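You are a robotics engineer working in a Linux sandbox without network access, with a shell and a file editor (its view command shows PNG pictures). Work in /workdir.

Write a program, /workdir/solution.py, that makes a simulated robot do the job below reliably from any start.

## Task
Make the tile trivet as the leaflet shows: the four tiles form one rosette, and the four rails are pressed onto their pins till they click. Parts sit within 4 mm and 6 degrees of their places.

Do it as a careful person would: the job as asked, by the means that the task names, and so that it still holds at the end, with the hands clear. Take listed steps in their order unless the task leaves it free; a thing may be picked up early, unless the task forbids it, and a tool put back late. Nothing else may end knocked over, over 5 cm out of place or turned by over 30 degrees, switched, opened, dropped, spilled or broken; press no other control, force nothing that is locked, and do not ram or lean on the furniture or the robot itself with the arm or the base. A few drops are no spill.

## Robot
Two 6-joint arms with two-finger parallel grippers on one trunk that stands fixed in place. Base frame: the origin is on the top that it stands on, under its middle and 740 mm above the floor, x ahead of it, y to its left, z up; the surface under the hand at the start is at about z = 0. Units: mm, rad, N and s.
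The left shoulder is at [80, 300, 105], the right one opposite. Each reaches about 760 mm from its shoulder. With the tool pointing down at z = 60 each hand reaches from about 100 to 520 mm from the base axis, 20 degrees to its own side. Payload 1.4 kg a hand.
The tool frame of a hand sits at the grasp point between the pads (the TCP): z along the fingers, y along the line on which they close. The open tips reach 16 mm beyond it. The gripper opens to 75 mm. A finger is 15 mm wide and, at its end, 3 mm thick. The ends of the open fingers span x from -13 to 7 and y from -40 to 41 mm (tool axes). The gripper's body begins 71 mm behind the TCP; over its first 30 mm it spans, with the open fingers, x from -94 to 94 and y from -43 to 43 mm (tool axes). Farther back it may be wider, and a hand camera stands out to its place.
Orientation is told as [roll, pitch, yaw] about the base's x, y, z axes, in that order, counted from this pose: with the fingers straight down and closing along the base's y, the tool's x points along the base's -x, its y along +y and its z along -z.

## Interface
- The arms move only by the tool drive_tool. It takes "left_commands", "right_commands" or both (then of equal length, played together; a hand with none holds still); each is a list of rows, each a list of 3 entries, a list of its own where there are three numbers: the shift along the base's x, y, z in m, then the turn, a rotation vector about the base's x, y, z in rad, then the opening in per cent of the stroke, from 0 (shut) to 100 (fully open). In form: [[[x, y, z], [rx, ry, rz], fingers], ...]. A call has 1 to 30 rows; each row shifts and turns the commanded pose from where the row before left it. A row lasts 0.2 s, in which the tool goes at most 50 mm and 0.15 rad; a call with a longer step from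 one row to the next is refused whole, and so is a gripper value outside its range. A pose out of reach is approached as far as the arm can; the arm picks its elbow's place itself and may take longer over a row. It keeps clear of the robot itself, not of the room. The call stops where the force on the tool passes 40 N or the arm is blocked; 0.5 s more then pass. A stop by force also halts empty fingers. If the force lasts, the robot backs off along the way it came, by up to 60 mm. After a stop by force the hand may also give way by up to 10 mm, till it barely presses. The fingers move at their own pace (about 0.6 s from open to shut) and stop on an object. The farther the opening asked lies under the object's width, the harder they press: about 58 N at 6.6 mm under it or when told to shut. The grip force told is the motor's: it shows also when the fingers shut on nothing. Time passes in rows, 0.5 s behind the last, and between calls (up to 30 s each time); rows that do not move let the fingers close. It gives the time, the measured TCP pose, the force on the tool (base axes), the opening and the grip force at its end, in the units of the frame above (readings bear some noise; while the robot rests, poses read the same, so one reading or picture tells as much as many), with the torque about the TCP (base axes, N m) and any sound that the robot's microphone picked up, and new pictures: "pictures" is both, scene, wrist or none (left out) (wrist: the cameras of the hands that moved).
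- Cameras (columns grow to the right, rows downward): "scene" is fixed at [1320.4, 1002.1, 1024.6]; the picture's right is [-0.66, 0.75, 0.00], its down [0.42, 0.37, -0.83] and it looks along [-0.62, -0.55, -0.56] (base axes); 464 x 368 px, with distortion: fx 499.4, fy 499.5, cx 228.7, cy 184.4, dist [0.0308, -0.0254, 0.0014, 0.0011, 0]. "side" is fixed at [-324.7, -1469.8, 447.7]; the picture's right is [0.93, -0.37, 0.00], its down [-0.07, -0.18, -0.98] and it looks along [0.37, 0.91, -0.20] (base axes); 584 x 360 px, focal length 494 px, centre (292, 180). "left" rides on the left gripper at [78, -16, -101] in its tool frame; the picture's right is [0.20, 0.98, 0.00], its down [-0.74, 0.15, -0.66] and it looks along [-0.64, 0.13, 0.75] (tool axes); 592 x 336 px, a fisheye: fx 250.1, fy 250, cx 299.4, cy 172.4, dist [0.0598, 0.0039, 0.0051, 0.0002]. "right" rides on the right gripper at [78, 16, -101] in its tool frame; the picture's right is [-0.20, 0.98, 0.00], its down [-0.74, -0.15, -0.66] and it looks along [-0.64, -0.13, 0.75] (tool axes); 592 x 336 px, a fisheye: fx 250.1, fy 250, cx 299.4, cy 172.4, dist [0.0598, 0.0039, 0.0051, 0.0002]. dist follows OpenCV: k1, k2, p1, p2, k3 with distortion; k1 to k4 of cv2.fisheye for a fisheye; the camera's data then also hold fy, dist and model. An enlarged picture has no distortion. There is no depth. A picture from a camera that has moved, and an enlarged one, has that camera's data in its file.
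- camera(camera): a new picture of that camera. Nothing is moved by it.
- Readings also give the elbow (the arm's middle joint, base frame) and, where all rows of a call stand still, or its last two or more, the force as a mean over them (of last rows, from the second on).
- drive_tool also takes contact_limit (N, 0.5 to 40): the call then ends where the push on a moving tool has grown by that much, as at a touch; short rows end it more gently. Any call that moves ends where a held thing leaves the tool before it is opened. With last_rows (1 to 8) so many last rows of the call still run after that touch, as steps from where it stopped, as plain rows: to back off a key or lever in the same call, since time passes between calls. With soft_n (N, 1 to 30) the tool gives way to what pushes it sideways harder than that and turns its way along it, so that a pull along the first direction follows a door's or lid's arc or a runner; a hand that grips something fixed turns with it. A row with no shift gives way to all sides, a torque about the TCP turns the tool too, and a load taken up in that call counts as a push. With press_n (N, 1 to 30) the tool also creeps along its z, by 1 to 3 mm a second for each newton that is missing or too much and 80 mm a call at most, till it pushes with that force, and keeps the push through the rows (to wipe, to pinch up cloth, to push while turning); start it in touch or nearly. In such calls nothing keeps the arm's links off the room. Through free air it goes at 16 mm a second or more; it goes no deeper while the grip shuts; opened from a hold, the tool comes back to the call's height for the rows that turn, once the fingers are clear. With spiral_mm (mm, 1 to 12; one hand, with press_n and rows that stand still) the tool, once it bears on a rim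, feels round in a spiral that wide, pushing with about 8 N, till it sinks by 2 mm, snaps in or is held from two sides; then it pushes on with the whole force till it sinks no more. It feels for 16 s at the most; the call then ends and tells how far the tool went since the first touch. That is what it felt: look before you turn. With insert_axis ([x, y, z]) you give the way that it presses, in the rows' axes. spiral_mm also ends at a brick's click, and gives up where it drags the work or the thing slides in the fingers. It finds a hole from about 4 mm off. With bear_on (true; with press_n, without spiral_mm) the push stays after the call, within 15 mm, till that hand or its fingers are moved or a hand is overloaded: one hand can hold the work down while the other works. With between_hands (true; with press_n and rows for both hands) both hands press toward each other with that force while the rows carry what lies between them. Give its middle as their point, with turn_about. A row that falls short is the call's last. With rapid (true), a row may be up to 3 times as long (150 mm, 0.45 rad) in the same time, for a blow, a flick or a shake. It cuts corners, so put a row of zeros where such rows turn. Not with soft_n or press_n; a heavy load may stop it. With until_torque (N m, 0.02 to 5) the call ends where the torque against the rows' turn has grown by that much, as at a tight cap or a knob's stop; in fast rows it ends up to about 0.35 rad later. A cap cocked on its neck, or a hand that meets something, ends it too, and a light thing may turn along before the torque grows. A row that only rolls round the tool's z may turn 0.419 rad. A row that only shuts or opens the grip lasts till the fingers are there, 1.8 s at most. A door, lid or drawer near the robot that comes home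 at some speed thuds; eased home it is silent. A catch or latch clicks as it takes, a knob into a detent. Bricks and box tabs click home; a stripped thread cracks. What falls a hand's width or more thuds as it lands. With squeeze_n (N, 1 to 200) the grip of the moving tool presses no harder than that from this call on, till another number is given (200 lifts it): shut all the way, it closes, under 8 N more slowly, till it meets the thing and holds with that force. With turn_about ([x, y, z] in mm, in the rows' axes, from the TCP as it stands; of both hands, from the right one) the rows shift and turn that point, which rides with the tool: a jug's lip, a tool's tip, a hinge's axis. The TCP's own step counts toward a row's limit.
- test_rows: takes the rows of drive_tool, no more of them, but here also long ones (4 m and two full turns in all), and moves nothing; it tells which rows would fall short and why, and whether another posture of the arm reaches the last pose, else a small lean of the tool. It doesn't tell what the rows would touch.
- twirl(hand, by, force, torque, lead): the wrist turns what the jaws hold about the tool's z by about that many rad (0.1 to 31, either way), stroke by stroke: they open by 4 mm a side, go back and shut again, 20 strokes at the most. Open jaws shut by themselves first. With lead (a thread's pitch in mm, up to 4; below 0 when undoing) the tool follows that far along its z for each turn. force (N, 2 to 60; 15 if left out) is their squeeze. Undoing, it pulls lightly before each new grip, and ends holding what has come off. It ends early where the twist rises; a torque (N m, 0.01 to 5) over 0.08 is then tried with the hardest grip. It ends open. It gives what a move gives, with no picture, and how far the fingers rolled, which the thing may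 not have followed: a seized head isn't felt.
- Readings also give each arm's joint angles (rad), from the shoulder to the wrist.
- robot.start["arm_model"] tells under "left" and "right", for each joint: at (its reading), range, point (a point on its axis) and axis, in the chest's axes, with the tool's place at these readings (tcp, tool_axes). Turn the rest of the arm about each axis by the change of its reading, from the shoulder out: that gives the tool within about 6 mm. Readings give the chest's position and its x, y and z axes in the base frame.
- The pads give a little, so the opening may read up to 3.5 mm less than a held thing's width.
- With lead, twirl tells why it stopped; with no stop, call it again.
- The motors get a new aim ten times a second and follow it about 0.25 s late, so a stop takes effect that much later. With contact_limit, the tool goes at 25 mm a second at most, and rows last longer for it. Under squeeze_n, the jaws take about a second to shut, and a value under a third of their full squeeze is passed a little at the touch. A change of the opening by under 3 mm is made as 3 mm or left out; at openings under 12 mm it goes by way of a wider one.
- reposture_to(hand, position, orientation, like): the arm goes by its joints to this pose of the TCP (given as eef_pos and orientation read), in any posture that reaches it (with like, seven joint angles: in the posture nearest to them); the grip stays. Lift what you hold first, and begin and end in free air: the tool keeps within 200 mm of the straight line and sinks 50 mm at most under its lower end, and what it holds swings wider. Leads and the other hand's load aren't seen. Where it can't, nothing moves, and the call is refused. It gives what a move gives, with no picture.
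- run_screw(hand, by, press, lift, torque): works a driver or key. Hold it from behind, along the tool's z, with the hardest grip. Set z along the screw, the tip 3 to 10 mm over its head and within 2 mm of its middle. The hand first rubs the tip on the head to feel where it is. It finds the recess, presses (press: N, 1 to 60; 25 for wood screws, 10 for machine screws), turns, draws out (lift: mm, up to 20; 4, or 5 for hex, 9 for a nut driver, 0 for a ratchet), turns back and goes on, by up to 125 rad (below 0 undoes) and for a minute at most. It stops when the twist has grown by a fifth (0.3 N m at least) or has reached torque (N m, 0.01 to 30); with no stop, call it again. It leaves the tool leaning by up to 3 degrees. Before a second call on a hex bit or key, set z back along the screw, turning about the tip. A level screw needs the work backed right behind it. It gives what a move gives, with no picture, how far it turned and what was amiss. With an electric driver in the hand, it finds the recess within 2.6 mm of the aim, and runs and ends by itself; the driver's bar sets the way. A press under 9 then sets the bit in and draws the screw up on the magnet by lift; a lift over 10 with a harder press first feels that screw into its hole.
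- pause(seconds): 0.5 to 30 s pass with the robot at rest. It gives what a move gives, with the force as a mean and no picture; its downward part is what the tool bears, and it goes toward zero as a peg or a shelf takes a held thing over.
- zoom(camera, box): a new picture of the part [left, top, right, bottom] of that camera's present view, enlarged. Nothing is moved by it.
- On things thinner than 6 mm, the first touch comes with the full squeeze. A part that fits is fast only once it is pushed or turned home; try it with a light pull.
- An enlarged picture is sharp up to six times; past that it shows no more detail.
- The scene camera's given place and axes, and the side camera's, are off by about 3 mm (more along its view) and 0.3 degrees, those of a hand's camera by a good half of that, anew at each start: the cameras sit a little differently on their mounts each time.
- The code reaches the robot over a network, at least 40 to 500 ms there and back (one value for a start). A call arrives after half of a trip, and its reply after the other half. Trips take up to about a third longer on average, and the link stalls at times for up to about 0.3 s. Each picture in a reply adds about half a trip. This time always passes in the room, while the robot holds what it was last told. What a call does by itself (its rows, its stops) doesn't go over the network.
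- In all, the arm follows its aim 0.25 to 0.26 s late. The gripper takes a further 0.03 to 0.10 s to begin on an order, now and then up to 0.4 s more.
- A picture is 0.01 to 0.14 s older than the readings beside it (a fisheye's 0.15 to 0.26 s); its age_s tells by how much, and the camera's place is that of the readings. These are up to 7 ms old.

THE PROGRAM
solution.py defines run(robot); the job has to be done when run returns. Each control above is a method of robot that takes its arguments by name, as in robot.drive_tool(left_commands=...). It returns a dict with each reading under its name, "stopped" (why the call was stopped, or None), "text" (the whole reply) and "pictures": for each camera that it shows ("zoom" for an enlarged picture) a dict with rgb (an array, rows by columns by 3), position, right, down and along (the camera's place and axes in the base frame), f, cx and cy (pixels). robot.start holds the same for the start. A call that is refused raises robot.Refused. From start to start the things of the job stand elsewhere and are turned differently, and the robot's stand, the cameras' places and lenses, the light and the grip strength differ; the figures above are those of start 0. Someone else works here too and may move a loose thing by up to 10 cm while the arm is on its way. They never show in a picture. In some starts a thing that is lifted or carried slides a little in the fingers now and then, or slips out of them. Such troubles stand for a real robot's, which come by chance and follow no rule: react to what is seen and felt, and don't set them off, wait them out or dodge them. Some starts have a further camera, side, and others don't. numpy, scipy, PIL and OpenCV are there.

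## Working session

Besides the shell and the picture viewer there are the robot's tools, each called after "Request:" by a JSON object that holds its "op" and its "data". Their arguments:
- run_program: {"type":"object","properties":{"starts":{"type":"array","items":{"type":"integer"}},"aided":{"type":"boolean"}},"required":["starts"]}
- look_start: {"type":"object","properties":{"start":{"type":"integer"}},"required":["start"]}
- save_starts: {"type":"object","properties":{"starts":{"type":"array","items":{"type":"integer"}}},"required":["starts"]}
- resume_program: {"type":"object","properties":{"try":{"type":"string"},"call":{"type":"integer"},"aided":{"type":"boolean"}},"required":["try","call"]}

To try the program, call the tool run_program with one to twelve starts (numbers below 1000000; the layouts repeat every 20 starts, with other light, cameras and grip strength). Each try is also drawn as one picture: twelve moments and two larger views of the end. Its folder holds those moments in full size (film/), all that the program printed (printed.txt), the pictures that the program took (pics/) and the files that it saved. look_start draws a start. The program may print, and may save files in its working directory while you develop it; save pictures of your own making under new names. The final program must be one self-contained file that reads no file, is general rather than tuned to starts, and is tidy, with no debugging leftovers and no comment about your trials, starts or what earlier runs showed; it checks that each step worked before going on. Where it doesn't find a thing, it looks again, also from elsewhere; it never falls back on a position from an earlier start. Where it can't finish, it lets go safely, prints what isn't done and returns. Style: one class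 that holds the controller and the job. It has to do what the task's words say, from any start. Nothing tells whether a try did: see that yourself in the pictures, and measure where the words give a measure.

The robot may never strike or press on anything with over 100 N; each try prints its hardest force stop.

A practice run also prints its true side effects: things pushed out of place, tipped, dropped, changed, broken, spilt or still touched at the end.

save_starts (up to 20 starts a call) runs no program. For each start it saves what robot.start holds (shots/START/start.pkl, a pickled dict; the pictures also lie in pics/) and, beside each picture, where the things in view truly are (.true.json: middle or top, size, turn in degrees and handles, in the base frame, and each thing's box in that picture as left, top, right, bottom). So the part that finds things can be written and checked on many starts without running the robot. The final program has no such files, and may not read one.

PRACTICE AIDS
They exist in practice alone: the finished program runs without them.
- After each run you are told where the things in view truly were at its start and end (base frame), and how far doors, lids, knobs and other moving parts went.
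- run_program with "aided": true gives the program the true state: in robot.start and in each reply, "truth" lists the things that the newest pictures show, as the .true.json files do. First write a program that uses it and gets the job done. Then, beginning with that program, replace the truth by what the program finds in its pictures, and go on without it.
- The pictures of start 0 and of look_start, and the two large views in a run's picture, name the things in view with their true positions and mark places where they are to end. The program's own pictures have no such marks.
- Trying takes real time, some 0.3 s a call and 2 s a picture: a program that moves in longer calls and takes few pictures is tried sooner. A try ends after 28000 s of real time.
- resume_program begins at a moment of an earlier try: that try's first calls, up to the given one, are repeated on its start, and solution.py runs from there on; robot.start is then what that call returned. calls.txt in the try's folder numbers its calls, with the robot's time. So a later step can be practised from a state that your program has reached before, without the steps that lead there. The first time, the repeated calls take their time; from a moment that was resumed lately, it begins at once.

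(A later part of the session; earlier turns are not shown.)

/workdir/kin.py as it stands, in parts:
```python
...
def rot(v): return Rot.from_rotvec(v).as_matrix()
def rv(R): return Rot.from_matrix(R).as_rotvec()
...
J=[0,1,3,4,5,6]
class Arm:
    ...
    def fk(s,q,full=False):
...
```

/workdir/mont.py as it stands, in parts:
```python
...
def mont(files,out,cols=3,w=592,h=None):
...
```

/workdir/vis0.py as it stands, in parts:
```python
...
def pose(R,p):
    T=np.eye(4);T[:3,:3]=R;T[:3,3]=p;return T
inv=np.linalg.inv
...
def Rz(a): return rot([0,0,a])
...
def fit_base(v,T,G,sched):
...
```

View /workdir/v/m.jpg

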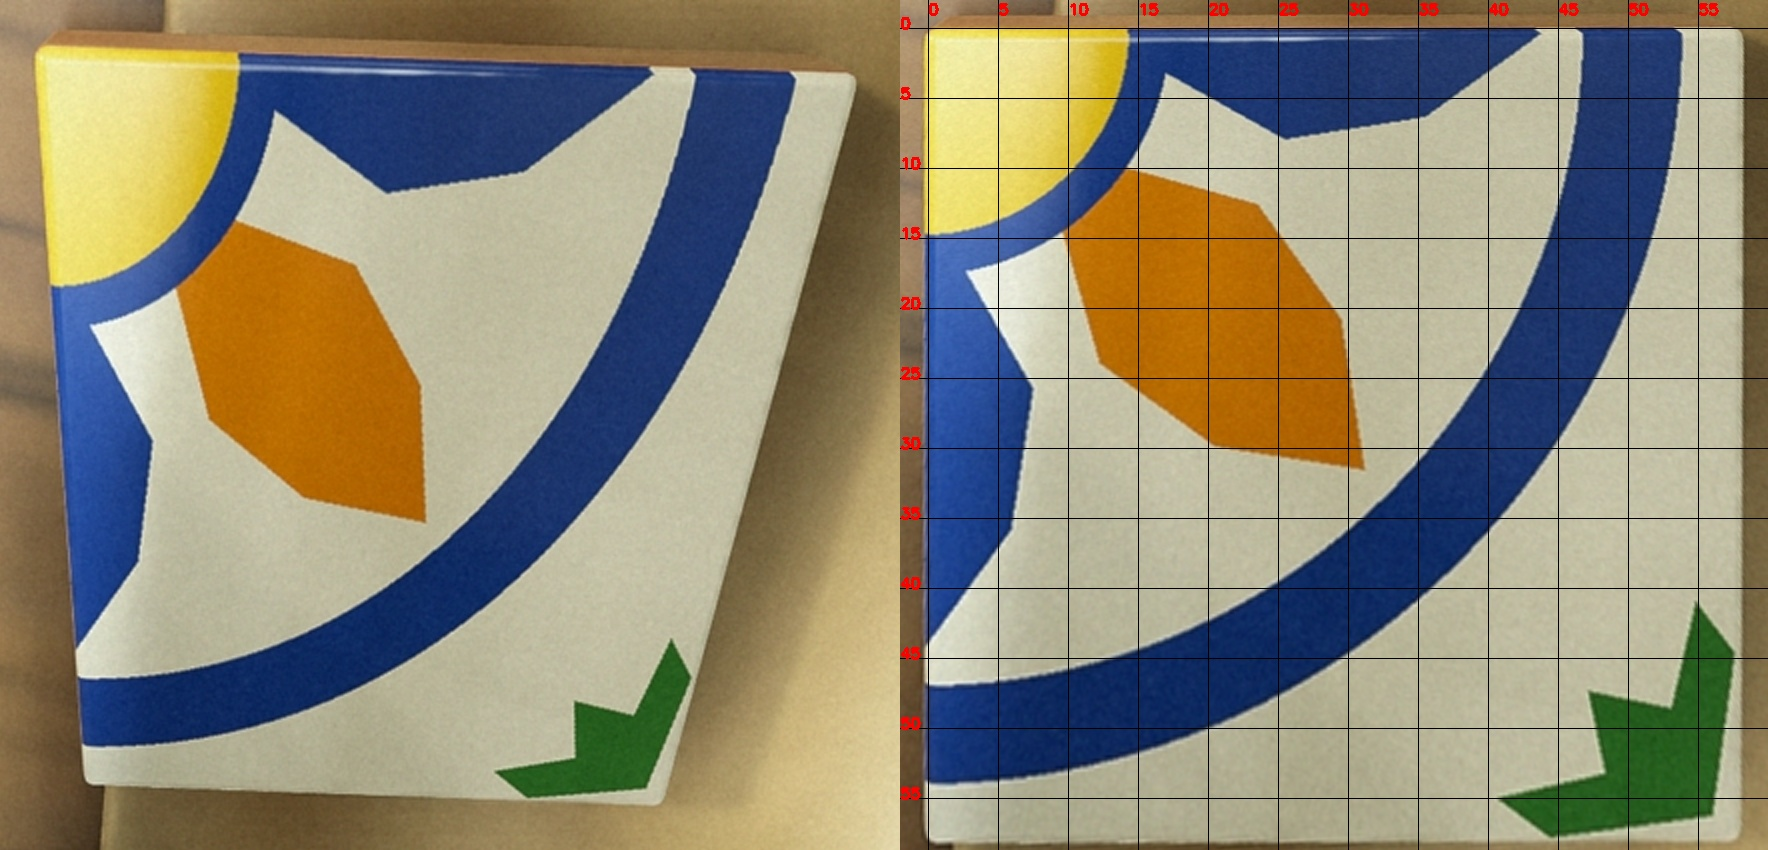

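```bash
cd /workdir
sed -i 's/^G=dict.*/G=dict(h=82.1,zt=11.,pl=(64.,70.5),ps=(70.5,34.),r0=3.3,r1=1.6,zs=18.5,ztip=22.)/' vis0.py
cat > t5.py <<'E'
import pickle
from vis0 import *
from scipy.optimize import least_squares
np.set_printoptions(precision=2,suppress=True,linewidth=160)
st,log=pickle.load(open('runs/005_start9/log.pkl','rb'))
V=pickle.load(open('V9c.pkl','rb'))
B=pose(Rz(-np.pi/2),[245,-8,0])
for v in V:
    v.T,o=fit_base(v,v.T,G,[(6,[3,2,2],True),(5,[2,2],True),(5,[2,2],True)])
    v.H=o.J.T@(o.J*o.w[:,None])
mv=[l for l in log if l[0]=='move']
for i,l in enumerate(mv):
    if l[1]=='cal':
        h=l[2];q=np.array(l[5][h+'_joint angles'])[J];qp=np.array(mv[i-1][5][h+'_joint angles'])[J]
        for v in V:
            if v.h==h and np.allclose(v.q,q): v.dir=np.tanh((q-qp)/0.02)
for h in('left','right'):
    arm=Arm(st,h);Vs=[v for v in V if v.h==h]
    print(np.array([np.sqrt(np.diag(inv(v.H)))*.5*[1,1,1,100,100,100] for v in Vs]).mean(0))
    def res(a,flex):
        out=[]
        for v in Vs:
            p0,R0,Jm,P=arm.fk(v.q,True)
            dq=a[:6].copy()
            if flex:
                tau=np.array([np.cross(Jm[3:,i],(P[4]*.6+P[2]*.4 if i==1 else P[5]*.8+p0*.2)-P[i])[2] for i in range(6)])/300
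                dq[1:5]+=a[15:19]*tau[1:5]
            if flex>1: dq+=a[19:25]*v.dir
            p,R=arm.fk(v.q+dq)
            C=pose(R,p)@inv(pose(R0,p0))@v.cam@pose(rot(a[6:9]),a[9:12])
            Bw=pose(Rz(a[14]),[0,0,0])@pose(B[:3,:3],[0,0,0]);Bw[:3,3]=B[:3,3]+[a[12],a[13],0]
            T=inv(C)@Bw
            E=inv(v.T)@T
            out.append(np.r_[E[:3,3],rv(E[:3,:3])*100])
        return np.array(out)
    for flex in(0,1,2):
        pri=np.r_[[.05]*6,[.004]*3,[2]*3,.4,.4,.006,[.03]*4,[.01]*6]
        s=least_squares(lambda a:np.r_[res(a,flex).ravel()/.4,a/pri],np.zeros(25),x_scale=pri)
        a=s.x;r=res(a,flex)
        print(h,flex,'dq deg',np.degrees(a[:6]),'mount',np.degrees(a[6:9]),a[9:12],'base',a[12:14],np.degrees(a[14]).round(2),'flex',np.degrees(a[15:19]),'bl',np.degrees(a[19:]))
        print(' rms',r.std(0),'max',np.abs(r).max(0))
E
python3 t5.py
```

```text
[0.05 0.04 0.08 0.13 0.14 0.06]
left 0 dq deg [ 0.07  0.1   1.   -0.95  0.34 -0.6 ] mount [-0.19 -0.08 -0.07] [-0.02  0.89 -5.7 ] base [-0.    0.07] -0.16 flex [0. 0. 0. 0.] bl [0. 0. 0. 0. 0. 0.]
 rms [0.58 0.67 0.45 0.23 0.32 0.34] max [1.31 1.29 1.16 0.78 0.71 0.58]
left 1 dq deg [ 0.04 -0.76 -0.09 -0.31  0.31 -0.65] mount [-0.1  -0.06 -0.03] [-0.16 -1.73 -2.68] base [-0.04  0.15] -0.19 flex [-0.58 -0.67 -2.57 -2.62] bl [0. 0. 0. 0. 0. 0.]
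 rms [0.41 0.61 0.41 0.18 0.26 0.33] max [0.69 1.23 1.07 0.68 0.72 0.57]
left 2 dq deg [ 0.04 -0.75 -0.63 -0.27  0.32 -0.72] mount [-0.18 -0.08 -0.04] [-0.43 -1.33 -2.24] base [ 0.09 -0.03] -0.29 flex [-0.58 -1.31 -2.38 -0.43] bl [-0.13  0.04  0.02  0.04 -0.13 -0.07]
 rms [0.32 0.35 0.41 0.19 0.28 0.23] max [0.71 0.69 0.87 0.84 0.65 0.66]
[0.05 0.04 0.08 0.14 0.15 0.06]
right 0 dq deg [-0.57  1.29  0.5   1.02  1.78 -1.48] mount [-0.11 -0.07 -0.11] [ 1.08  1.37 -4.89] base [-1.83 -2.63] -0.6 flex [0. 0. 0. 0.] bl [0. 0. 0. 0. 0. 0.]
 rms [0.82 0.77 0.68 0.35 0.37 0.33] max [1.45 1.98 1.54 0.84 0.86 0.65]
right 1 dq deg [-0.53  1.7  -1.97  1.98  1.81 -1.55] mount [-0.13 -0.05 -0.1 ] [ 0.97 -1.26 -1.85] base [-1.03 -1.42] -0.49 flex [ 0.2  -1.43 -1.42  1.9 ] bl [0. 0. 0. 0. 0. 0.]
 rms [0.75 0.65 0.59 0.29 0.4  0.33] max [1.51 1.57 1.49 0.58 1.08 0.66]
right 2 dq deg [-0.54  2.01 -1.87  1.65  1.82 -1.34] mount [-0.09 -0.07 -0.1 ] [ 0.91  0.47 -2.98] base [-0.7  -0.83] -0.67 flex [ 0.39 -1.58  0.09 -1.26] bl [-0.22 -0.01 -0.05 -0.07  0.01  0.07]
 rms [0.53 0.46 0.59 0.25 0.38 0.33] max [1.05 1.   1.53 0.57 0.96 0.81]
```

```bash
cd /workdir
mkdir -p src; cat > src/10_geom.py <<'E'
# ---------------------------------------------------------------- geometry

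DOWN = np.diag([-1.0, 1.0, -1.0])
inv = np.linalg.inv
norm = np.linalg.norm


def rot(vector):
    return cv2.Rodrigues(np.asarray(vector, float))[0]


def rotvec(R):
    return Rotation.from_matrix(R[:3, :3]).as_rotvec()


def pose(R=None, p=(0, 0, 0)):
    T = np.eye(4)
    T[:3, :3] = np.eye(3) if R is None else R
    T[:3, 3] = p
    return T


def flat(x, y, z=0.0, yaw=0.0):
    return pose(rot([0, 0, yaw]), (x, y, z))


def apply(T, points):
    return np.asarray(points, float) @ T[:3, :3].T + T[:3, 3]


def yaw_of(T):
    return np.arctan2(T[1, 0], T[0, 0])


def twist(T):
    """Shift and rotation vector of a pose."""
    return np.r_[T[:3, 3], rotvec(T)]


def untwist(d):
    return pose(rot(d[3:]), d[:3])


def raised(T, dz):
    return pose(p=(0, 0, dz)) @ T


def cross(a, b):
    return np.array([a[1] * b[2] - a[2] * b[1], a[2] * b[0] - a[0] * b[2], a[0] * b[1] - a[1] * b[0]])


def angle_about(axis, a, b):
    return np.arctan2(axis @ cross(a, b), a @ b - (axis @ a) * (axis @ b))


def turn_about(axis, point, angle):
    R = rot(axis * angle)
    return pose(R, point - R @ point)


def make_arm(start, hand):
    """The kinematic chain of one arm, its camera mount and its (yet unknown) reading errors."""
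    model = start["arm_model"][hand]
    chest = pose(np.array(start["chest axes"], float).T, start["chest position"])
    axes = np.array(model["axis"])[JOINTS] @ chest[:3, :3].T
    picture = start["pictures"][hand]
    camera = pose(np.array([picture["right"], picture["down"], picture["along"]]).T, picture["position"])
    arm = Record(
        hand=hand, at=np.array(model["at"])[JOINTS], limits=np.array(model["range"])[JOINTS],
        points=apply(chest, np.array(model["point"])[JOINTS]), axes=axes / norm(axes, axis=1)[:, None],
        tool=chest @ pose(rot(rotvec(np.array(model["tool_axes"]).T)), model["tcp"]),
        mount=untwist(twist(inv(read_pose(start, hand)) @ camera)), errors=np.zeros(len(ERROR_SPREAD)), opening=100.0)
    arm.wrist = arm.points[4] + arm.axes[4] * (arm.axes[4] @ (arm.points[5] - arm.points[4]))
    return arm


def read_pose(reading, hand):
    R = Rotation.from_euler("xyz", reading[hand + "_orientation"]).as_matrix() @ DOWN
    return pose(R, reading[hand + "_eef_pos"])


def forward(arm, q, joints=6):
    """How the first joints move what lies beyond them, from the model's own posture to q."""
    T = np.eye(4)
    for i in range(joints):
        T = T @ turn_about(arm.axes[i], arm.points[i], q[i] - arm.at[i])
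    return T


def inverse(arm, tool):
    """Joint angles for a tool pose, and how far (rad) they are from a limit; below 0 it is out of reach."""
    a, p = arm.axes, arm.points
    motion = tool @ inv(arm.tool)
    d1 = angle_about(a[0], arm.wrist - p[0], apply(motion, arm.wrist) - p[0])
    motion = turn_about(a[0], p[0], -d1) @ motion
    roll_axis = motion[:3, :3] @ a[5]
    pitch = angle_about(a[1], cross(a[1], a[5]), cross(a[1], roll_axis))
    rest = rot(-pitch * a[1]) @ motion[:3, :3]
    d5 = angle_about(a[4], a[5], rest @ a[5])
    d6 = angle_about(a[5], a[4], rot(-d5 * a[4]) @ rest @ a[4])
    upper, fore = p[2] - p[1], p[3] - p[2]
    span = apply(motion, arm.wrist) + rot(pitch * a[1]) @ (p[3] - arm.wrist) - p[1]
    cosine = (span @ span - upper @ upper - fore @ fore) / (2 * norm(upper) * norm(fore))
    bend = np.arccos(np.clip(cosine, -1, 1))
    d3 = bend - angle_about(a[1], upper, fore)
    d2 = angle_about(a[1], upper + rot(d3 * a[1]) @ fore, span)
    q = arm.at + [d1, d2, d3, pitch - d2 - d3, d5, d6]
    q[5] = (q[5] + np.pi) % (2 * np.pi) - np.pi
    stretch = (0.95 - cosine) * 1.5
    return q, min((q - arm.limits[:, 0]).min(), (arm.limits[:, 1] - q).min(), stretch)


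def true_joints(arm, q, errors=None):
    """The angles that the links really have at the readings q: offsets, and sag under the arm's weight."""
    errors = arm.errors if errors is None else errors
    elbow, wrist = apply(forward(arm, q, 2), arm.points[2]), apply(forward(arm, q, 4), arm.wrist)
    shoulder = apply(forward(arm, q, 1), arm.points[1])
    levers = norm((wrist - shoulder)[:2]) / 300 - 1, norm((wrist - elbow)[:2]) / 300 - 0.8
    return q + errors[:6] + [0, errors[6] * levers[0], errors[7] * levers[1], 0, 0, 0]


def correction(arm, q, errors=None):
    """The motion that takes the tool from where it is read to where it is."""
    errors = arm.errors if errors is None else errors
    return pose(p=errors[8:11]) @ forward(arm, true_joints(arm, q, errors)) @ inv(forward(arm, q))


def as_read(arm, tool):
    """The pose that is read when the tool truly is at the given one."""
    read = tool
    for _ in range(2):
        read = inv(correction(arm, inverse(arm, read)[0])) @ tool
    return read
E
cat > src/00_head.py <<'E'
"""Assemble the tile trivet in the order of its leaflet."""
from itertools import product
from types import SimpleNamespace as Record

import cv2
import numpy as np
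from scipy.optimize import least_squares
from scipy.spatial.transform import Rotation

HANDS = ("left", "right")
JOINTS = [0, 1, 3, 4, 5, 6]
ERROR_SPREAD = np.array([0.025] * 6 + [0.01] * 2 + [1.0, 1.0, 3.0])

E
cat src/00_head.py src/10_geom.py > core.py
python3 - <<'E'
import pickle,time
from core import *
np.set_printoptions(precision=3,suppress=True,linewidth=160)
s=pickle.load(open('shots/0/start.pkl','rb'))
rng=np.random.default_rng(0)
for h in HANDS:
    a=make_arm(s,h);E=[]
    t=time.time()
    for k in range(300):
        q=np.array([0,.4,1.6,1,1.57,0])+rng.uniform(-1,1,6)*[1,.6,.8,.5,.7,2]
        T=forward(a,q)@a.tool
        q2,m=inverse(a,T);E.append(np.r_[q2-q,twist(inv(T)@forward(a,q2)@a.tool)[:3]])
    print(h,np.abs(E).max(0),time.time()-t, inv(a.tool)@np.r_[a.wrist,1])
a=make_arm(s,'left')
for z in (20,35,50,80):
  print(z,[(y,max([r for r in range(100,640,5) if inverse(a,pose(rot([0,0,np.radians(y)])@DOWN,[60+r,300,z]))[1]>0.05] or [0])) for y in (0,30,60,90,105)])
E
```

```text
left [0.    0.    0.001 0.    0.    0.    0.055 0.077 0.001] 0.10678815841674805 [ -44.051   -0.01  -166.304    1.   ]
right [0.    0.    0.    0.    0.    0.    0.019 0.014 0.009] 0.1147298812866211 [ -43.966   -0.011 -166.268    1.   ]
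20 [(0, 455), (30, 460), (60, 475), (90, 495), (105, 510)]
35 [(0, 450), (30, 455), (60, 470), (90, 490), (105, 505)]
50 [(0, 445), (30, 450), (60, 465), (90, 485), (105, 495)]
80 [(0, 420), (30, 425), (60, 440), (90, 460), (105, 475)]
```

```bash
cd /workdir && ls -la && cat src/00_head.py src/10_geom.py
```

```text
total 640916
drwxr-xr-x  9 agent agent      4096 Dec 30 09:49 .
drwxr-xr-x 22 root  root       4096 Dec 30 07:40 ..
-rw-r--r--  1 agent agent  54681634 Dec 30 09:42 V17.pkl
-rw-r--r--  1 agent agent 200505778 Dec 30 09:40 V9.pkl
-rw-r--r--  1 agent agent 200505818 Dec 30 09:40 V9b.pkl
-rw-r--r--  1 agent agent 200505818 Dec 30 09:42 V9c.pkl
drwxr-xr-x  2 agent agent      4096 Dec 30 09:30 __pycache__
-rw-r--r--  1 agent agent      5187 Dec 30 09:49 core.py
-rw-r--r--  1 agent agent      1555 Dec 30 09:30 exp.py
-rw-r--r--  1 agent agent      1560 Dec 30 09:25 kin.py
-rw-r--r--  1 agent agent       819 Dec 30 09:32 mont.py
drwxr-xr-x  2 agent agent      4096 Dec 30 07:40 pics
drwxr-xr-x  7 agent agent      4096 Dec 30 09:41 runs
drwxr-xr-x 22 agent agent      4096 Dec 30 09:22 shots
-rw-r--r--  1 agent agent      1697 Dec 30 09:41 solution.py
drwxr-xr-x  2 agent agent      4096 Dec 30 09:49 src
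drwxr-xr-x  3 agent agent      4096 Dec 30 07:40 start0
-rw-r--r--  1 agent agent       908 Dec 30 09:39 t1.py
-rw-r--r--  1 agent agent      2650 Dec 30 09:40 t2.py
-rw-r--r--  1 agent agent      1890 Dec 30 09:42 t3.py
-rw-r--r--  1 agent agent       648 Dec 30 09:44 t4.py
-rw-r--r--  1 agent agent      1960 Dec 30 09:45 t5.py
drwxr-xr-x  2 agent agent      4096 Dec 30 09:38 v
-rw-r--r--  1 agent agent      3796 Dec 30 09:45 vis0.py
"""Assemble the tile trivet in the order of its leaflet."""
from itertools import product
from types import SimpleNamespace as Record

import cv2
import numpy as np
from scipy.optimize import least_squares
from scipy.spatial.transform import Rotation

HANDS = ("left", "right")
JOINTS = [0, 1, 3, 4, 5, 6]
ERROR_SPREAD = np.array([0.025] * 6 + [0.01] * 2 + [1.0, 1.0, 3.0])

# ---------------------------------------------------------------- geometry

DOWN = np.diag([-1.0, 1.0, -1.0])
inv = np.linalg.inv
norm = np.linalg.norm


def rot(vector):
    return cv2.Rodrigues(np.asarray(vector, float))[0]


def rotvec(R):
    return Rotation.from_matrix(R[:3, :3]).as_rotvec()


def pose(R=None, p=(0, 0, 0)):
    T = np.eye(4)
    T[:3, :3] = np.eye(3) if R is None else R
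    T[:3, 3] = p
    return T


def flat(x, y, z=0.0, yaw=0.0):
    return pose(rot([0, 0, yaw]), (x, y, z))


def apply(T, points):
    return np.asarray(points, float) @ T[:3, :3].T + T[:3, 3]


def yaw_of(T):
    return np.arctan2(T[1, 0], T[0, 0])


def twist(T):
    """Shift and rotation vector of a pose."""
    return np.r_[T[:3, 3], rotvec(T)]


def untwist(d):
    return pose(rot(d[3:]), d[:3])


def raised(T, dz):
    return pose(p=(0, 0, dz)) @ T


def cross(a, b):
    return np.array([a[1] * b[2] - a[2] * b[1], a[2] * b[0] - a[0] * b[2], a[0] * b[1] - a[1] * b[0]])


def angle_about(axis, a, b):
    return np.arctan2(axis @ cross(a, b), a @ b - (axis @ a) * (axis @ b))


def turn_about(axis, point, angle):
    R = rot(axis * angle)
    return pose(R, point - R @ point)


def make_arm(start, hand):
    """The kinematic chain of one arm, its camera mount and its (yet unknown) reading errors."""
    model = start["arm_model"][hand]
    chest = pose(np.array(start["chest axes"], float).T, start["chest position"])
    axes = np.array(model["axis"])[JOINTS] @ chest[:3, :3].T
    picture = start["pictures"][hand]
    camera = pose(np.array([picture["right"], picture["down"], picture["along"]]).T, picture["position"])
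    arm = Record(
        hand=hand, at=np.array(model["at"])[JOINTS], limits=np.array(model["range"])[JOINTS],
        points=apply(chest, np.array(model["point"])[JOINTS]), axes=axes / norm(axes, axis=1)[:, None],
        tool=chest @ pose(rot(rotvec(np.array(model["tool_axes"]).T)), model["tcp"]),
        mount=untwist(twist(inv(read_pose(start, hand)) @ camera)), errors=np.zeros(len(ERROR_SPREAD)), opening=100.0)
    arm.wrist = arm.points[4] + arm.axes[4] * (arm.axes[4] @ (arm.points[5] - arm.points[4]))
    return arm


def read_pose(reading, hand):
    R = Rotation.from_euler("xyz", reading[hand + "_orientation"]).as_matrix() @ DOWN
    return pose(R, reading[hand + "_eef_pos"])


def forward(arm, q, joints=6):
    """How the first joints move what lies beyond them, from the model's own posture to q."""
    T = np.eye(4)
    for i in range(joints):
        T = T @ turn_about(arm.axes[i], arm.points[i], q[i] - arm.at[i])
    return T


def inverse(arm, tool):
    """Joint angles for a tool pose, and how far (rad) they are from a limit; below 0 it is out of reach."""
    a, p = arm.axes, arm.points
    motion = tool @ inv(arm.tool)
    d1 = angle_about(a[0], arm.wrist - p[0], apply(motion, arm.wrist) - p[0])
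    motion = turn_about(a[0], p[0], -d1) @ motion
    roll_axis = motion[:3, :3] @ a[5]
    pitch = angle_about(a[1], cross(a[1], a[5]), cross(a[1], roll_axis))
    rest = rot(-pitch * a[1]) @ motion[:3, :3]
    d5 = angle_about(a[4], a[5], rest @ a[5])
    d6 = angle_about(a[5], a[4], rot(-d5 * a[4]) @ rest @ a[4])
    upper, fore = p[2] - p[1], p[3] - p[2]
    span = apply(motion, arm.wrist) + rot(pitch * a[1]) @ (p[3] - arm.wrist) - p[1]
    cosine = (span @ span - upper @ upper - fore @ fore) / (2 * norm(upper) * norm(fore))
    bend = np.arccos(np.clip(cosine, -1, 1))
    d3 = bend - angle_about(a[1], upper, fore)
    d2 = angle_about(a[1], upper + rot(d3 * a[1]) @ fore, span)
    q = arm.at + [d1, d2, d3, pitch - d2 - d3, d5, d6]
    q[5] = (q[5] + np.pi) % (2 * np.pi) - np.pi
    stretch = (0.95 - cosine) * 1.5
    return q, min((q - arm.limits[:, 0]).min(), (arm.limits[:, 1] - q).min(), stretch)


def true_joints(arm, q, errors=None):
    """The angles that the links really have at the readings q: offsets, and sag under the arm's weight."""
    errors = arm.errors if errors is None else errors
    elbow, wrist = apply(forward(arm, q, 2), arm.points[2]), apply(forward(arm, q, 4), arm.wrist)
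    shoulder = apply(forward(arm, q, 1), arm.points[1])
    levers = norm((wrist - shoulder)[:2]) / 300 - 1, norm((wrist - elbow)[:2]) / 300 - 0.8
    return q + errors[:6] + [0, errors[6] * levers[0], errors[7] * levers[1], 0, 0, 0]


def correction(arm, q, errors=None):
    """The motion that takes the tool from where it is read to where it is."""
    errors = arm.errors if errors is None else errors
    return pose(p=errors[8:11]) @ forward(arm, true_joints(arm, q, errors)) @ inv(forward(arm, q))


def as_read(arm, tool):
    """The pose that is read when the tool truly is at the given one."""
    read = tool
    for _ in range(2):
        read = inv(correction(arm, inverse(arm, read)[0])) @ tool
    return read
```

```bash
cd /workdir && cat vis0.py && cat exp.py && cat solution.py && cat mont.py && ls runs
```

```text
import numpy as np,cv2
from types import SimpleNamespace as NS
from kin import *
def pose(R,p):
    T=np.eye(4);T[:3,:3]=R;T[:3,3]=p;return T
inv=np.linalg.inv
def app(T,P): return np.asarray(P,float)@T[:3,:3].T+T[:3,3]
def Rz(a): return rot([0,0,a])
def mkview(l):
    z=l[5]['pictures']['zoom'];h=l[2];r=l[4]
    Tt=pose(Rrpy(r[h+'_orientation']),r[h+'_eef_pos'])
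    Rc=Rot.from_matrix(np.array([z['right'],z['down'],z['along']]).T).as_matrix()
    Tc=pose(Rc,z['position'])
    v=NS(img=z['rgb'].astype(np.float32),f=z['f'],c=np.array([z['cx'],z['cy']]),cam=Tc,tool=Tt,h=h,q=np.array(r[h+'_joint angles'])[J],gap=r[h+'_finger_gap'])
    v.mount=inv(Tt)@Tc
    v.free=fmask(v)
    return v
def proj(v,P): return P[...,:2]/np.maximum(P[...,2:],1)*v.f+v.c
FING=[(19,-7,5,3.5),(-10,-14,6,8.5),(-46,-22,6,28),(-64,-26,6,32)]
def fmask(v):
    m=np.ones(v.img.shape[:2],np.uint8);Ti=inv(v.mount)
    def fill(P): cv2.fillConvexPoly(m,cv2.convexHull(np.round(proj(v,app(Ti,P))).astype(np.int32)),0)
    for s in(-1,1):
        rings=[[(x,s*(v.gap/2+y),z) for x in(x0,x1) for y in(-0.5,t)] for z,x0,x1,t in FING]
        for a,b in zip(rings,rings[1:]): fill(a+b)
    fill([(x,y,z) for x in(-40,12) for y in(-75,75) for z in(-58,-130)])
    return cv2.erode(m,np.ones((5,5),np.uint8))
def profiles(v,img,uv,n,rng,step=1.):
    t=np.arange(-rng-1,rng+1.01,step,dtype=np.float32)
    tg=np.c_[-n[:,1],n[:,0]]
    acc=0
    for o in(-1.5,0,1.5):
        xy=(uv[:,None]+t[None,:,None]*n[:,None]+o*tg[:,None]).astype(np.float32)
        acc=acc+cv2.remap(img,xy[...,0],xy[...,1],cv2.INTER_LINEAR,borderMode=cv2.BORDER_REPLICATE)/3
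    xy=(uv[:,None]+t[None,:,None]*n[:,None]).astype(np.float32)
    ok=cv2.remap(v.free,xy[...,0],xy[...,1],cv2.INTER_NEAREST,borderValue=0)>0
    return t,acc,ok
G=dict(h=82.1,zt=11.,pl=(64.,70.5),ps=(70.5,34.),r0=3.3,r1=1.6,zs=18.5,ztip=22.)
def base_samples(eye,G,pins=True):
    P=[];N=[];K=[]
    for k in range(4):
        n=Rz(k*np.pi/2)@[1,0,0];d=np.array([-n[1],n[0],0])
        if eye@n<G['h']-2:
            for s in np.linspace(-76,76,24): P.append(n*G['h']+d*s+[0,0,G['zt']-0.4]);N.append(d);K.append(-1)
    if pins:
      for i,(a,b) in enumerate([(sx*p[0],sy*p[1]) for p in(G['pl'],G['ps']) for sx in(-1,1) for sy in(-1,1)]):
        c=np.array([a,b,0.]);e=c+[0,0,16]-eye;e/=-e[2]
        for th in np.arange(12)*np.pi/6:
            n=np.array([np.cos(th),np.sin(th),0])
            rings=[(G['r0'],G['zt']),(G['r0'],G['zs']),(G['r1'],G['ztip'])]
            r,z=max(rings,key=lambda rz:rz[0]+rz[1]*(e@n))
            P.append(c+n*r+[0,0,z]);N.append([n[1],-n[0],0]);K.append(i)
    return np.array(P),np.array(N),np.array(K)
def geom(v,T,P,D):
    Pc=app(T,P);uv=proj(v,Pc);d=proj(v,app(T,P+D*0.1))-uv;d/=np.linalg.norm(d,axis=1)[:,None]
    n=np.c_[-d[:,1],d[:,0]]
    g=np.c_[n*v.f/Pc[:,2:],-((uv-v.c)*n).sum(1)/Pc[:,2]]@T[:3,:3]
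    return uv,n,np.c_[g,np.cross(P,g)]
def fit_base(v,T,G,sched):
    for rng,sig,pins in sched:
        P,D,K=base_samples(inv(T)[:3,3],G,pins)
        uv,n,Jm=geom(v,T,P,D)
        t,pr,ok=profiles(v,v.img,uv,n,rng)
        s=(pr[...,0]-pr[...,2])/((pr[...,0]+pr[...,2]).mean(1,keepdims=True)+20)
        sb=-pr[...,2]/(pr[...,2].mean(1,keepdims=True)+10)*0.6
        s=np.where(K[:,None]<0,s,sb)
        r=np.maximum(s[:,2:]-s[:,:-2],0)*(ok[:,2:]&ok[:,:-2]);t=t[1:-1]
        d=np.zeros(6)
        for sg in sig:
            w=r**3*np.exp(-0.5*((t-(Jm@d)[:,None])/sg)**2);W=w.sum(1)
            m=(w*t).sum(1)/(W+1e-12);wt=W/(W+0.05**3)*ok[:,len(t)//2+1]
            if sg<2.5: wt=wt/(1+((m-Jm@d)/0.7)**2)
            H=Jm.T@(Jm*wt[:,None])+np.diag([1e-3]*3+[30]*3)*sg
            d=np.linalg.solve(H,Jm.T@(wt*m))
        T=T@pose(rot(d[3:]),d[:3])
    return T,NS(uv=uv+n*m[:,None],n=n,w=wt,res=m-Jm@d,K=K,P=P,D=D,J=Jm)
import numpy as np, cv2, pickle, sys
from kin import *
np.set_printoptions(precision=2,suppress=True,linewidth=160)
class X:
    def __init__(s,robot):
        s.r=robot; s.last=robot.start; s.log=[]
        s.cmd={h:(np.array(robot.start[h+'_eef_pos']),Rrpy(robot.start[h+'_orientation'])) for h in('left','right')}
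        s.grip={'left':100,'right':100}
    def pose(s,h): return np.array(s.last[h+'_eef_pos']),Rrpy(s.last[h+'_orientation'])
    def rows(s,h,rows,tag='',**k):
        r=s.r.drive_tool(**{h+'_commands':rows},**k)
        p,R=s.cmd[h]
        for a,b,g in rows: p=p+np.array(a)*1000; R=rot(b)@R
        s.cmd[h]=(p,R); s.last=r; s.grip[h]=rows[-1][2]
        pm,Rm=s.pose(h)
        print(tag,'t',r['time'],'cmd',p,'meas-cmd',pm-p,np.degrees(rv(Rm@R.T)),'F',r[h+'_ft_force'],'gap',r[h+'_finger_gap'],r['stopped'])
        s.log.append(('move',tag,h,p,R,r))
        return r
    def go(s,h,p,R,g=None,v=30,hold=0,tag='',**k):
        p0,R0=s.cmd[h]; d=np.array(p)-p0; w=rv(R@R0.T); g=s.grip[h] if g is None else g
        n=int(max(1,np.ceil(np.linalg.norm(d)/v),np.ceil(np.linalg.norm(w)/0.12)))
        rows=[[list(d/n/1000),list(w/n),g]]*n+[[[0,0,0],[0,0,0],g]]*hold
        while len(rows)>30:
            s.rows(h,rows[:30],tag); rows=rows[30:]
        return s.rows(h,rows,tag,**k)
    def pic(s,h,tag='',box=None):
        r=s.r.camera(camera=h) if box is None else s.r.zoom(camera=h,box=box)
        s.log.append(('pic',tag,h,s.cmd.get(h),s.last,r)); return r
    def save(s): pickle.dump((s.r.start,s.log),open('log.pkl','wb'))
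import sys; sys.path.insert(0,'/workdir')
from exp import *
def run(robot):
    x=X(robot)
    Rz=lambda a: rot([0,0,np.radians(a)])
    Ry=lambda a: rot([0,np.radians(a),0])
    def zoom_at(h,P,half,tag):
        z=robot.camera(camera=h)['pictures'][h] if P is None else None
        p,R=x.pose(h); s=1 if h=='left' else -1
        C=np.array([77.2,-16.3*s,-101.5]);A=np.array([[0.2014*s,0.9795,0],[-0.7384,0.1518*s,-0.657],[-0.6436,0.1323*s,0.7539]])
        d=A@(R.T@(np.array(P)-p)-C); r=np.hypot(d[0],d[1]); th=np.arctan2(r,d[2])
        uv=d[:2]/r*th*(1+.0598*th**2)*250+[299.4,172.4]
        uv=np.clip(uv,half,[592-half,336-half])
        x.pic(h,tag,[int(uv[0]-half),int(uv[1]-half),int(uv[0]+half),int(uv[1]+half)])
    h='left'
    # base at (245,104) yaw -91
    c=np.array([245,104,0.])
    x.go(h,[300,250,110],DOWN)
    x.go(h,c+[20,135,60],Rz(-90)@Ry(-15)@DOWN); x.go(h,c+[20,135,40],Rz(-90)@Ry(-15)@DOWN,hold=2)
    x.pic(h,'all',[150,0,450,300]); zoom_at(h,c+[34,71,14],50,'pin'); zoom_at(h,c+[60,71,14],50,'pin')
    x.go(h,c+[45,30,50],Rz(-90)@DOWN,hold=2)
    x.pic(h,'all',[150,0,450,300]); zoom_at(h,c+[34,71,14],50,'pin'); zoom_at(h,c+[70,64,14],50,'pin')
    x.go(h,[294+45,260,90],DOWN);x.go(h,[294+45,260,45],DOWN,hold=2); zoom_at(h,[294,260,20],90,'tile')
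    x.go(h,[294+70,260,45],Ry(15)@DOWN,hold=2); zoom_at(h,[294,260,20],80,'tile')
    h='right'
    x.go(h,[363,-173,100],Rz(90)@DOWN)
    x.go(h,[363,-173,45],Rz(90)@DOWN,hold=2); x.pic(h,'rail',[150,0,450,300]); zoom_at(h,[363,-173-64,23],50,'hole')
    x.go(h,[363+40,-173,50],DOWN,hold=2); x.pic(h,'rail',[120,0,480,300])
    x.go(h,[296+50,-110,50],DOWN,hold=2); x.pic(h,'rail',[150,0,450,300])
    x.save()
import sys,cv2,numpy as np
def mont(files,out,cols=3,w=592,h=None):
    ims=[]
    for f in files:
        im=cv2.imread(f) if isinstance(f,str) else f
        s=w/im.shape[1]; im=cv2.resize(im,None,fx=s,fy=s,interpolation=cv2.INTER_AREA if s<1 else cv2.INTER_CUBIC)
        if isinstance(f,str): cv2.putText(im,f.split('/')[-1][:-4],(4,18),0,0.55,(0,0,255),2)
        ims.append(im)
    rows=[]
    for k in range(0,len(ims),cols):
        r=ims[k:k+cols]; H=max(i.shape[0] for i in r)
        c=np.zeros((H,w*cols,3),np.uint8)
        for j,i in enumerate(r): c[:i.shape[0],j*w:j*w+i.shape[1]]=i[:,:w]
        rows.append(c)
    cv2.imwrite(out,np.vstack(rows),[cv2.IMWRITE_JPEG_QUALITY,88] if out.endswith('jpg') else [])
if __name__=='__main__':
    mont(sys.argv[4:],sys.argv[1],int(sys.argv[2]),int(sys.argv[3]))
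002_start8
003_start8
004_start2
005_start9
006_start17
```

View /workdir/start0/pics/000_scene.png

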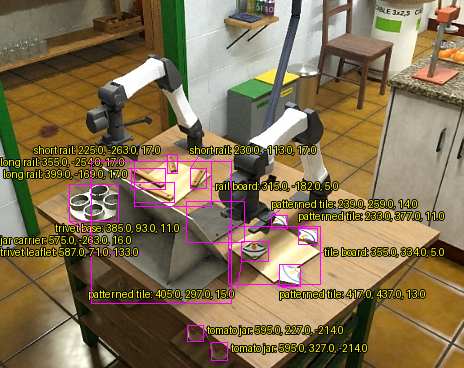

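```bash
cd /workdir && rm V9.pkl V9b.pkl && cat shots/0/pics/*scene.true.json | head -c 3500; ls shots/0/pics; python3 - <<'E'
import pickle,cv2
from mont import mont
import sys
V=pickle.load(open('V17.pkl','rb'))
mont([cv2.cvtColor(v.img.astype('uint8'),cv2.COLOR_RGB2BGR) for v in V],'v/a.jpg',4,400)
E
```

```text
{"time_s": 0.0, "things": [{"name": "trivet base", "centre": [385.0, 93.0, 11.0], "size": [165.0, 165.0, 22.0], "yaw": -94.0, "tilt": 0, "foot_top_z": [0.0, 22.0], "box": [186, 201, 244, 242]}, {"name": "patterned tile", "centre": [233.0, 377.0, 11.0], "size": [58.0, 58.0, 10.0], "yaw": 121.0, "tilt": 9, "foot_top_z": [0.0, 22.0], "box": [298, 228, 317, 244]}, {"name": "patterned tile", "centre": [239.0, 259.0, 14.0], "size": [58.0, 58.0, 10.0], "yaw": 131.0, "tilt": 13, "foot_top_z": [0.0, 28.0], "box": [271, 215, 287, 228]}, {"name": "patterned tile", "centre": [417.0, 437.0, 13.0], "size": [58.0, 58.0, 10.0], "yaw": -57.0, "tilt": 12, "foot_top_z": [0.0, 26.0], "box": [279, 264, 300, 286]}, {"name": "patterned tile", "centre": [405.0, 297.0, 15.0], "size": [58.0, 58.0, 10.0], "yaw": -3.0, "tilt": 0, "foot_top_z": [10.0, 20.0], "box": [241, 241, 268, 261]}, {"name": "long rail", "centre": [399.0, -169.0, 17.0], "size": [163.0, 22.0, 13.0], "yaw": -81.0, "tilt": 0, "foot_top_z": [10.0, 23.0], "box": [134, 182, 174, 202]}, {"name": "short rail", "centre": [230.0, -113.0, 17.0], "size": [22.0, 117.0, 13.0], "yaw": 115.0, "tilt": 0, "foot_top_z": [10.0, 23.0], "box": [190, 168, 206, 188]}, {"name": "long rail", "centre": [355.0, -254.0, 17.0], "size": [163.0, 22.0, 13.0], "yaw": -89.0, "tilt": 0, "foot_top_z": [10.0, 23.0], "box": [131, 168, 165, 189]}, {"name": "short rail", "centre": [225.0, -263.0, 17.0], "size": [22.0, 117.0, 13.0], "yaw": 145.0, "tilt": 0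, "foot_top_z": [10.0, 23.0], "box": [167, 154, 177, 173]}, {"name": "tile board", "centre": [355.0, 334.0, 5.0], "size": [200.0, 200.0, 10.0], "yaw": -97.0, "tilt": 0, "foot_top_z": [0.0, 10.0], "box": [228, 226, 320, 284]}, {"name": "rail board", "centre": [315.0, -182.0, 5.0], "size": [200.0, 260.0, 10.0], "yaw": -81.0, "tilt": 0, "foot_top_z": [0.0, 10.0], "box": [134, 161, 211, 206]}, {"name": "jar carrier", "centre": [575.0, -263.0, 16.0], "size": [184.0, 184.0, 31.0], "yaw": -90.0, "tilt": 0, "foot_top_z": [0.0, 31.0], "box": [69, 184, 118, 221]}, {"name": "trivet leaflet", "centre": [587.0, 71.0, 133.0], "size": [420.0, 193.0, 265.0], "yaw": -90.0, "tilt": 0, "foot_top_z": [0.0, 265.0], "box": [91, 161, 231, 303]}, {"name": "pressure plate", "centre": [325.0, -301.0, -244.0], "size": [76.0, 76.0, 21.0], "yaw": -90.0, "tilt": 0, "foot_top_z": [-255.0, -234.0]}, {"name": "tomato jar", "centre": [595.0, 327.0, -214.0], "size": [56.0, 56.0, 82.0], "yaw": -90.0, "tilt": 0, "foot_top_z": [-255.0, -173.0], "box": [211, 342, 227, 360]}, {"name": "tomato jar", "centre": [595.0, 227.0, -214.0], "size": [56.0, 56.0, 82.0], "yaw": -90.0, "tilt": 0, "foot_top_z": [-255.0, -173.0], "box": [187, 325, 203, 341]}]}000_left.json
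000_left.png
000_left.true.json
000_right.json
000_right.png
000_right.true.json
000_scene.json
000_scene.png
000_scene.true.json
000_side.json
000_side.png
000_side.true.json
```

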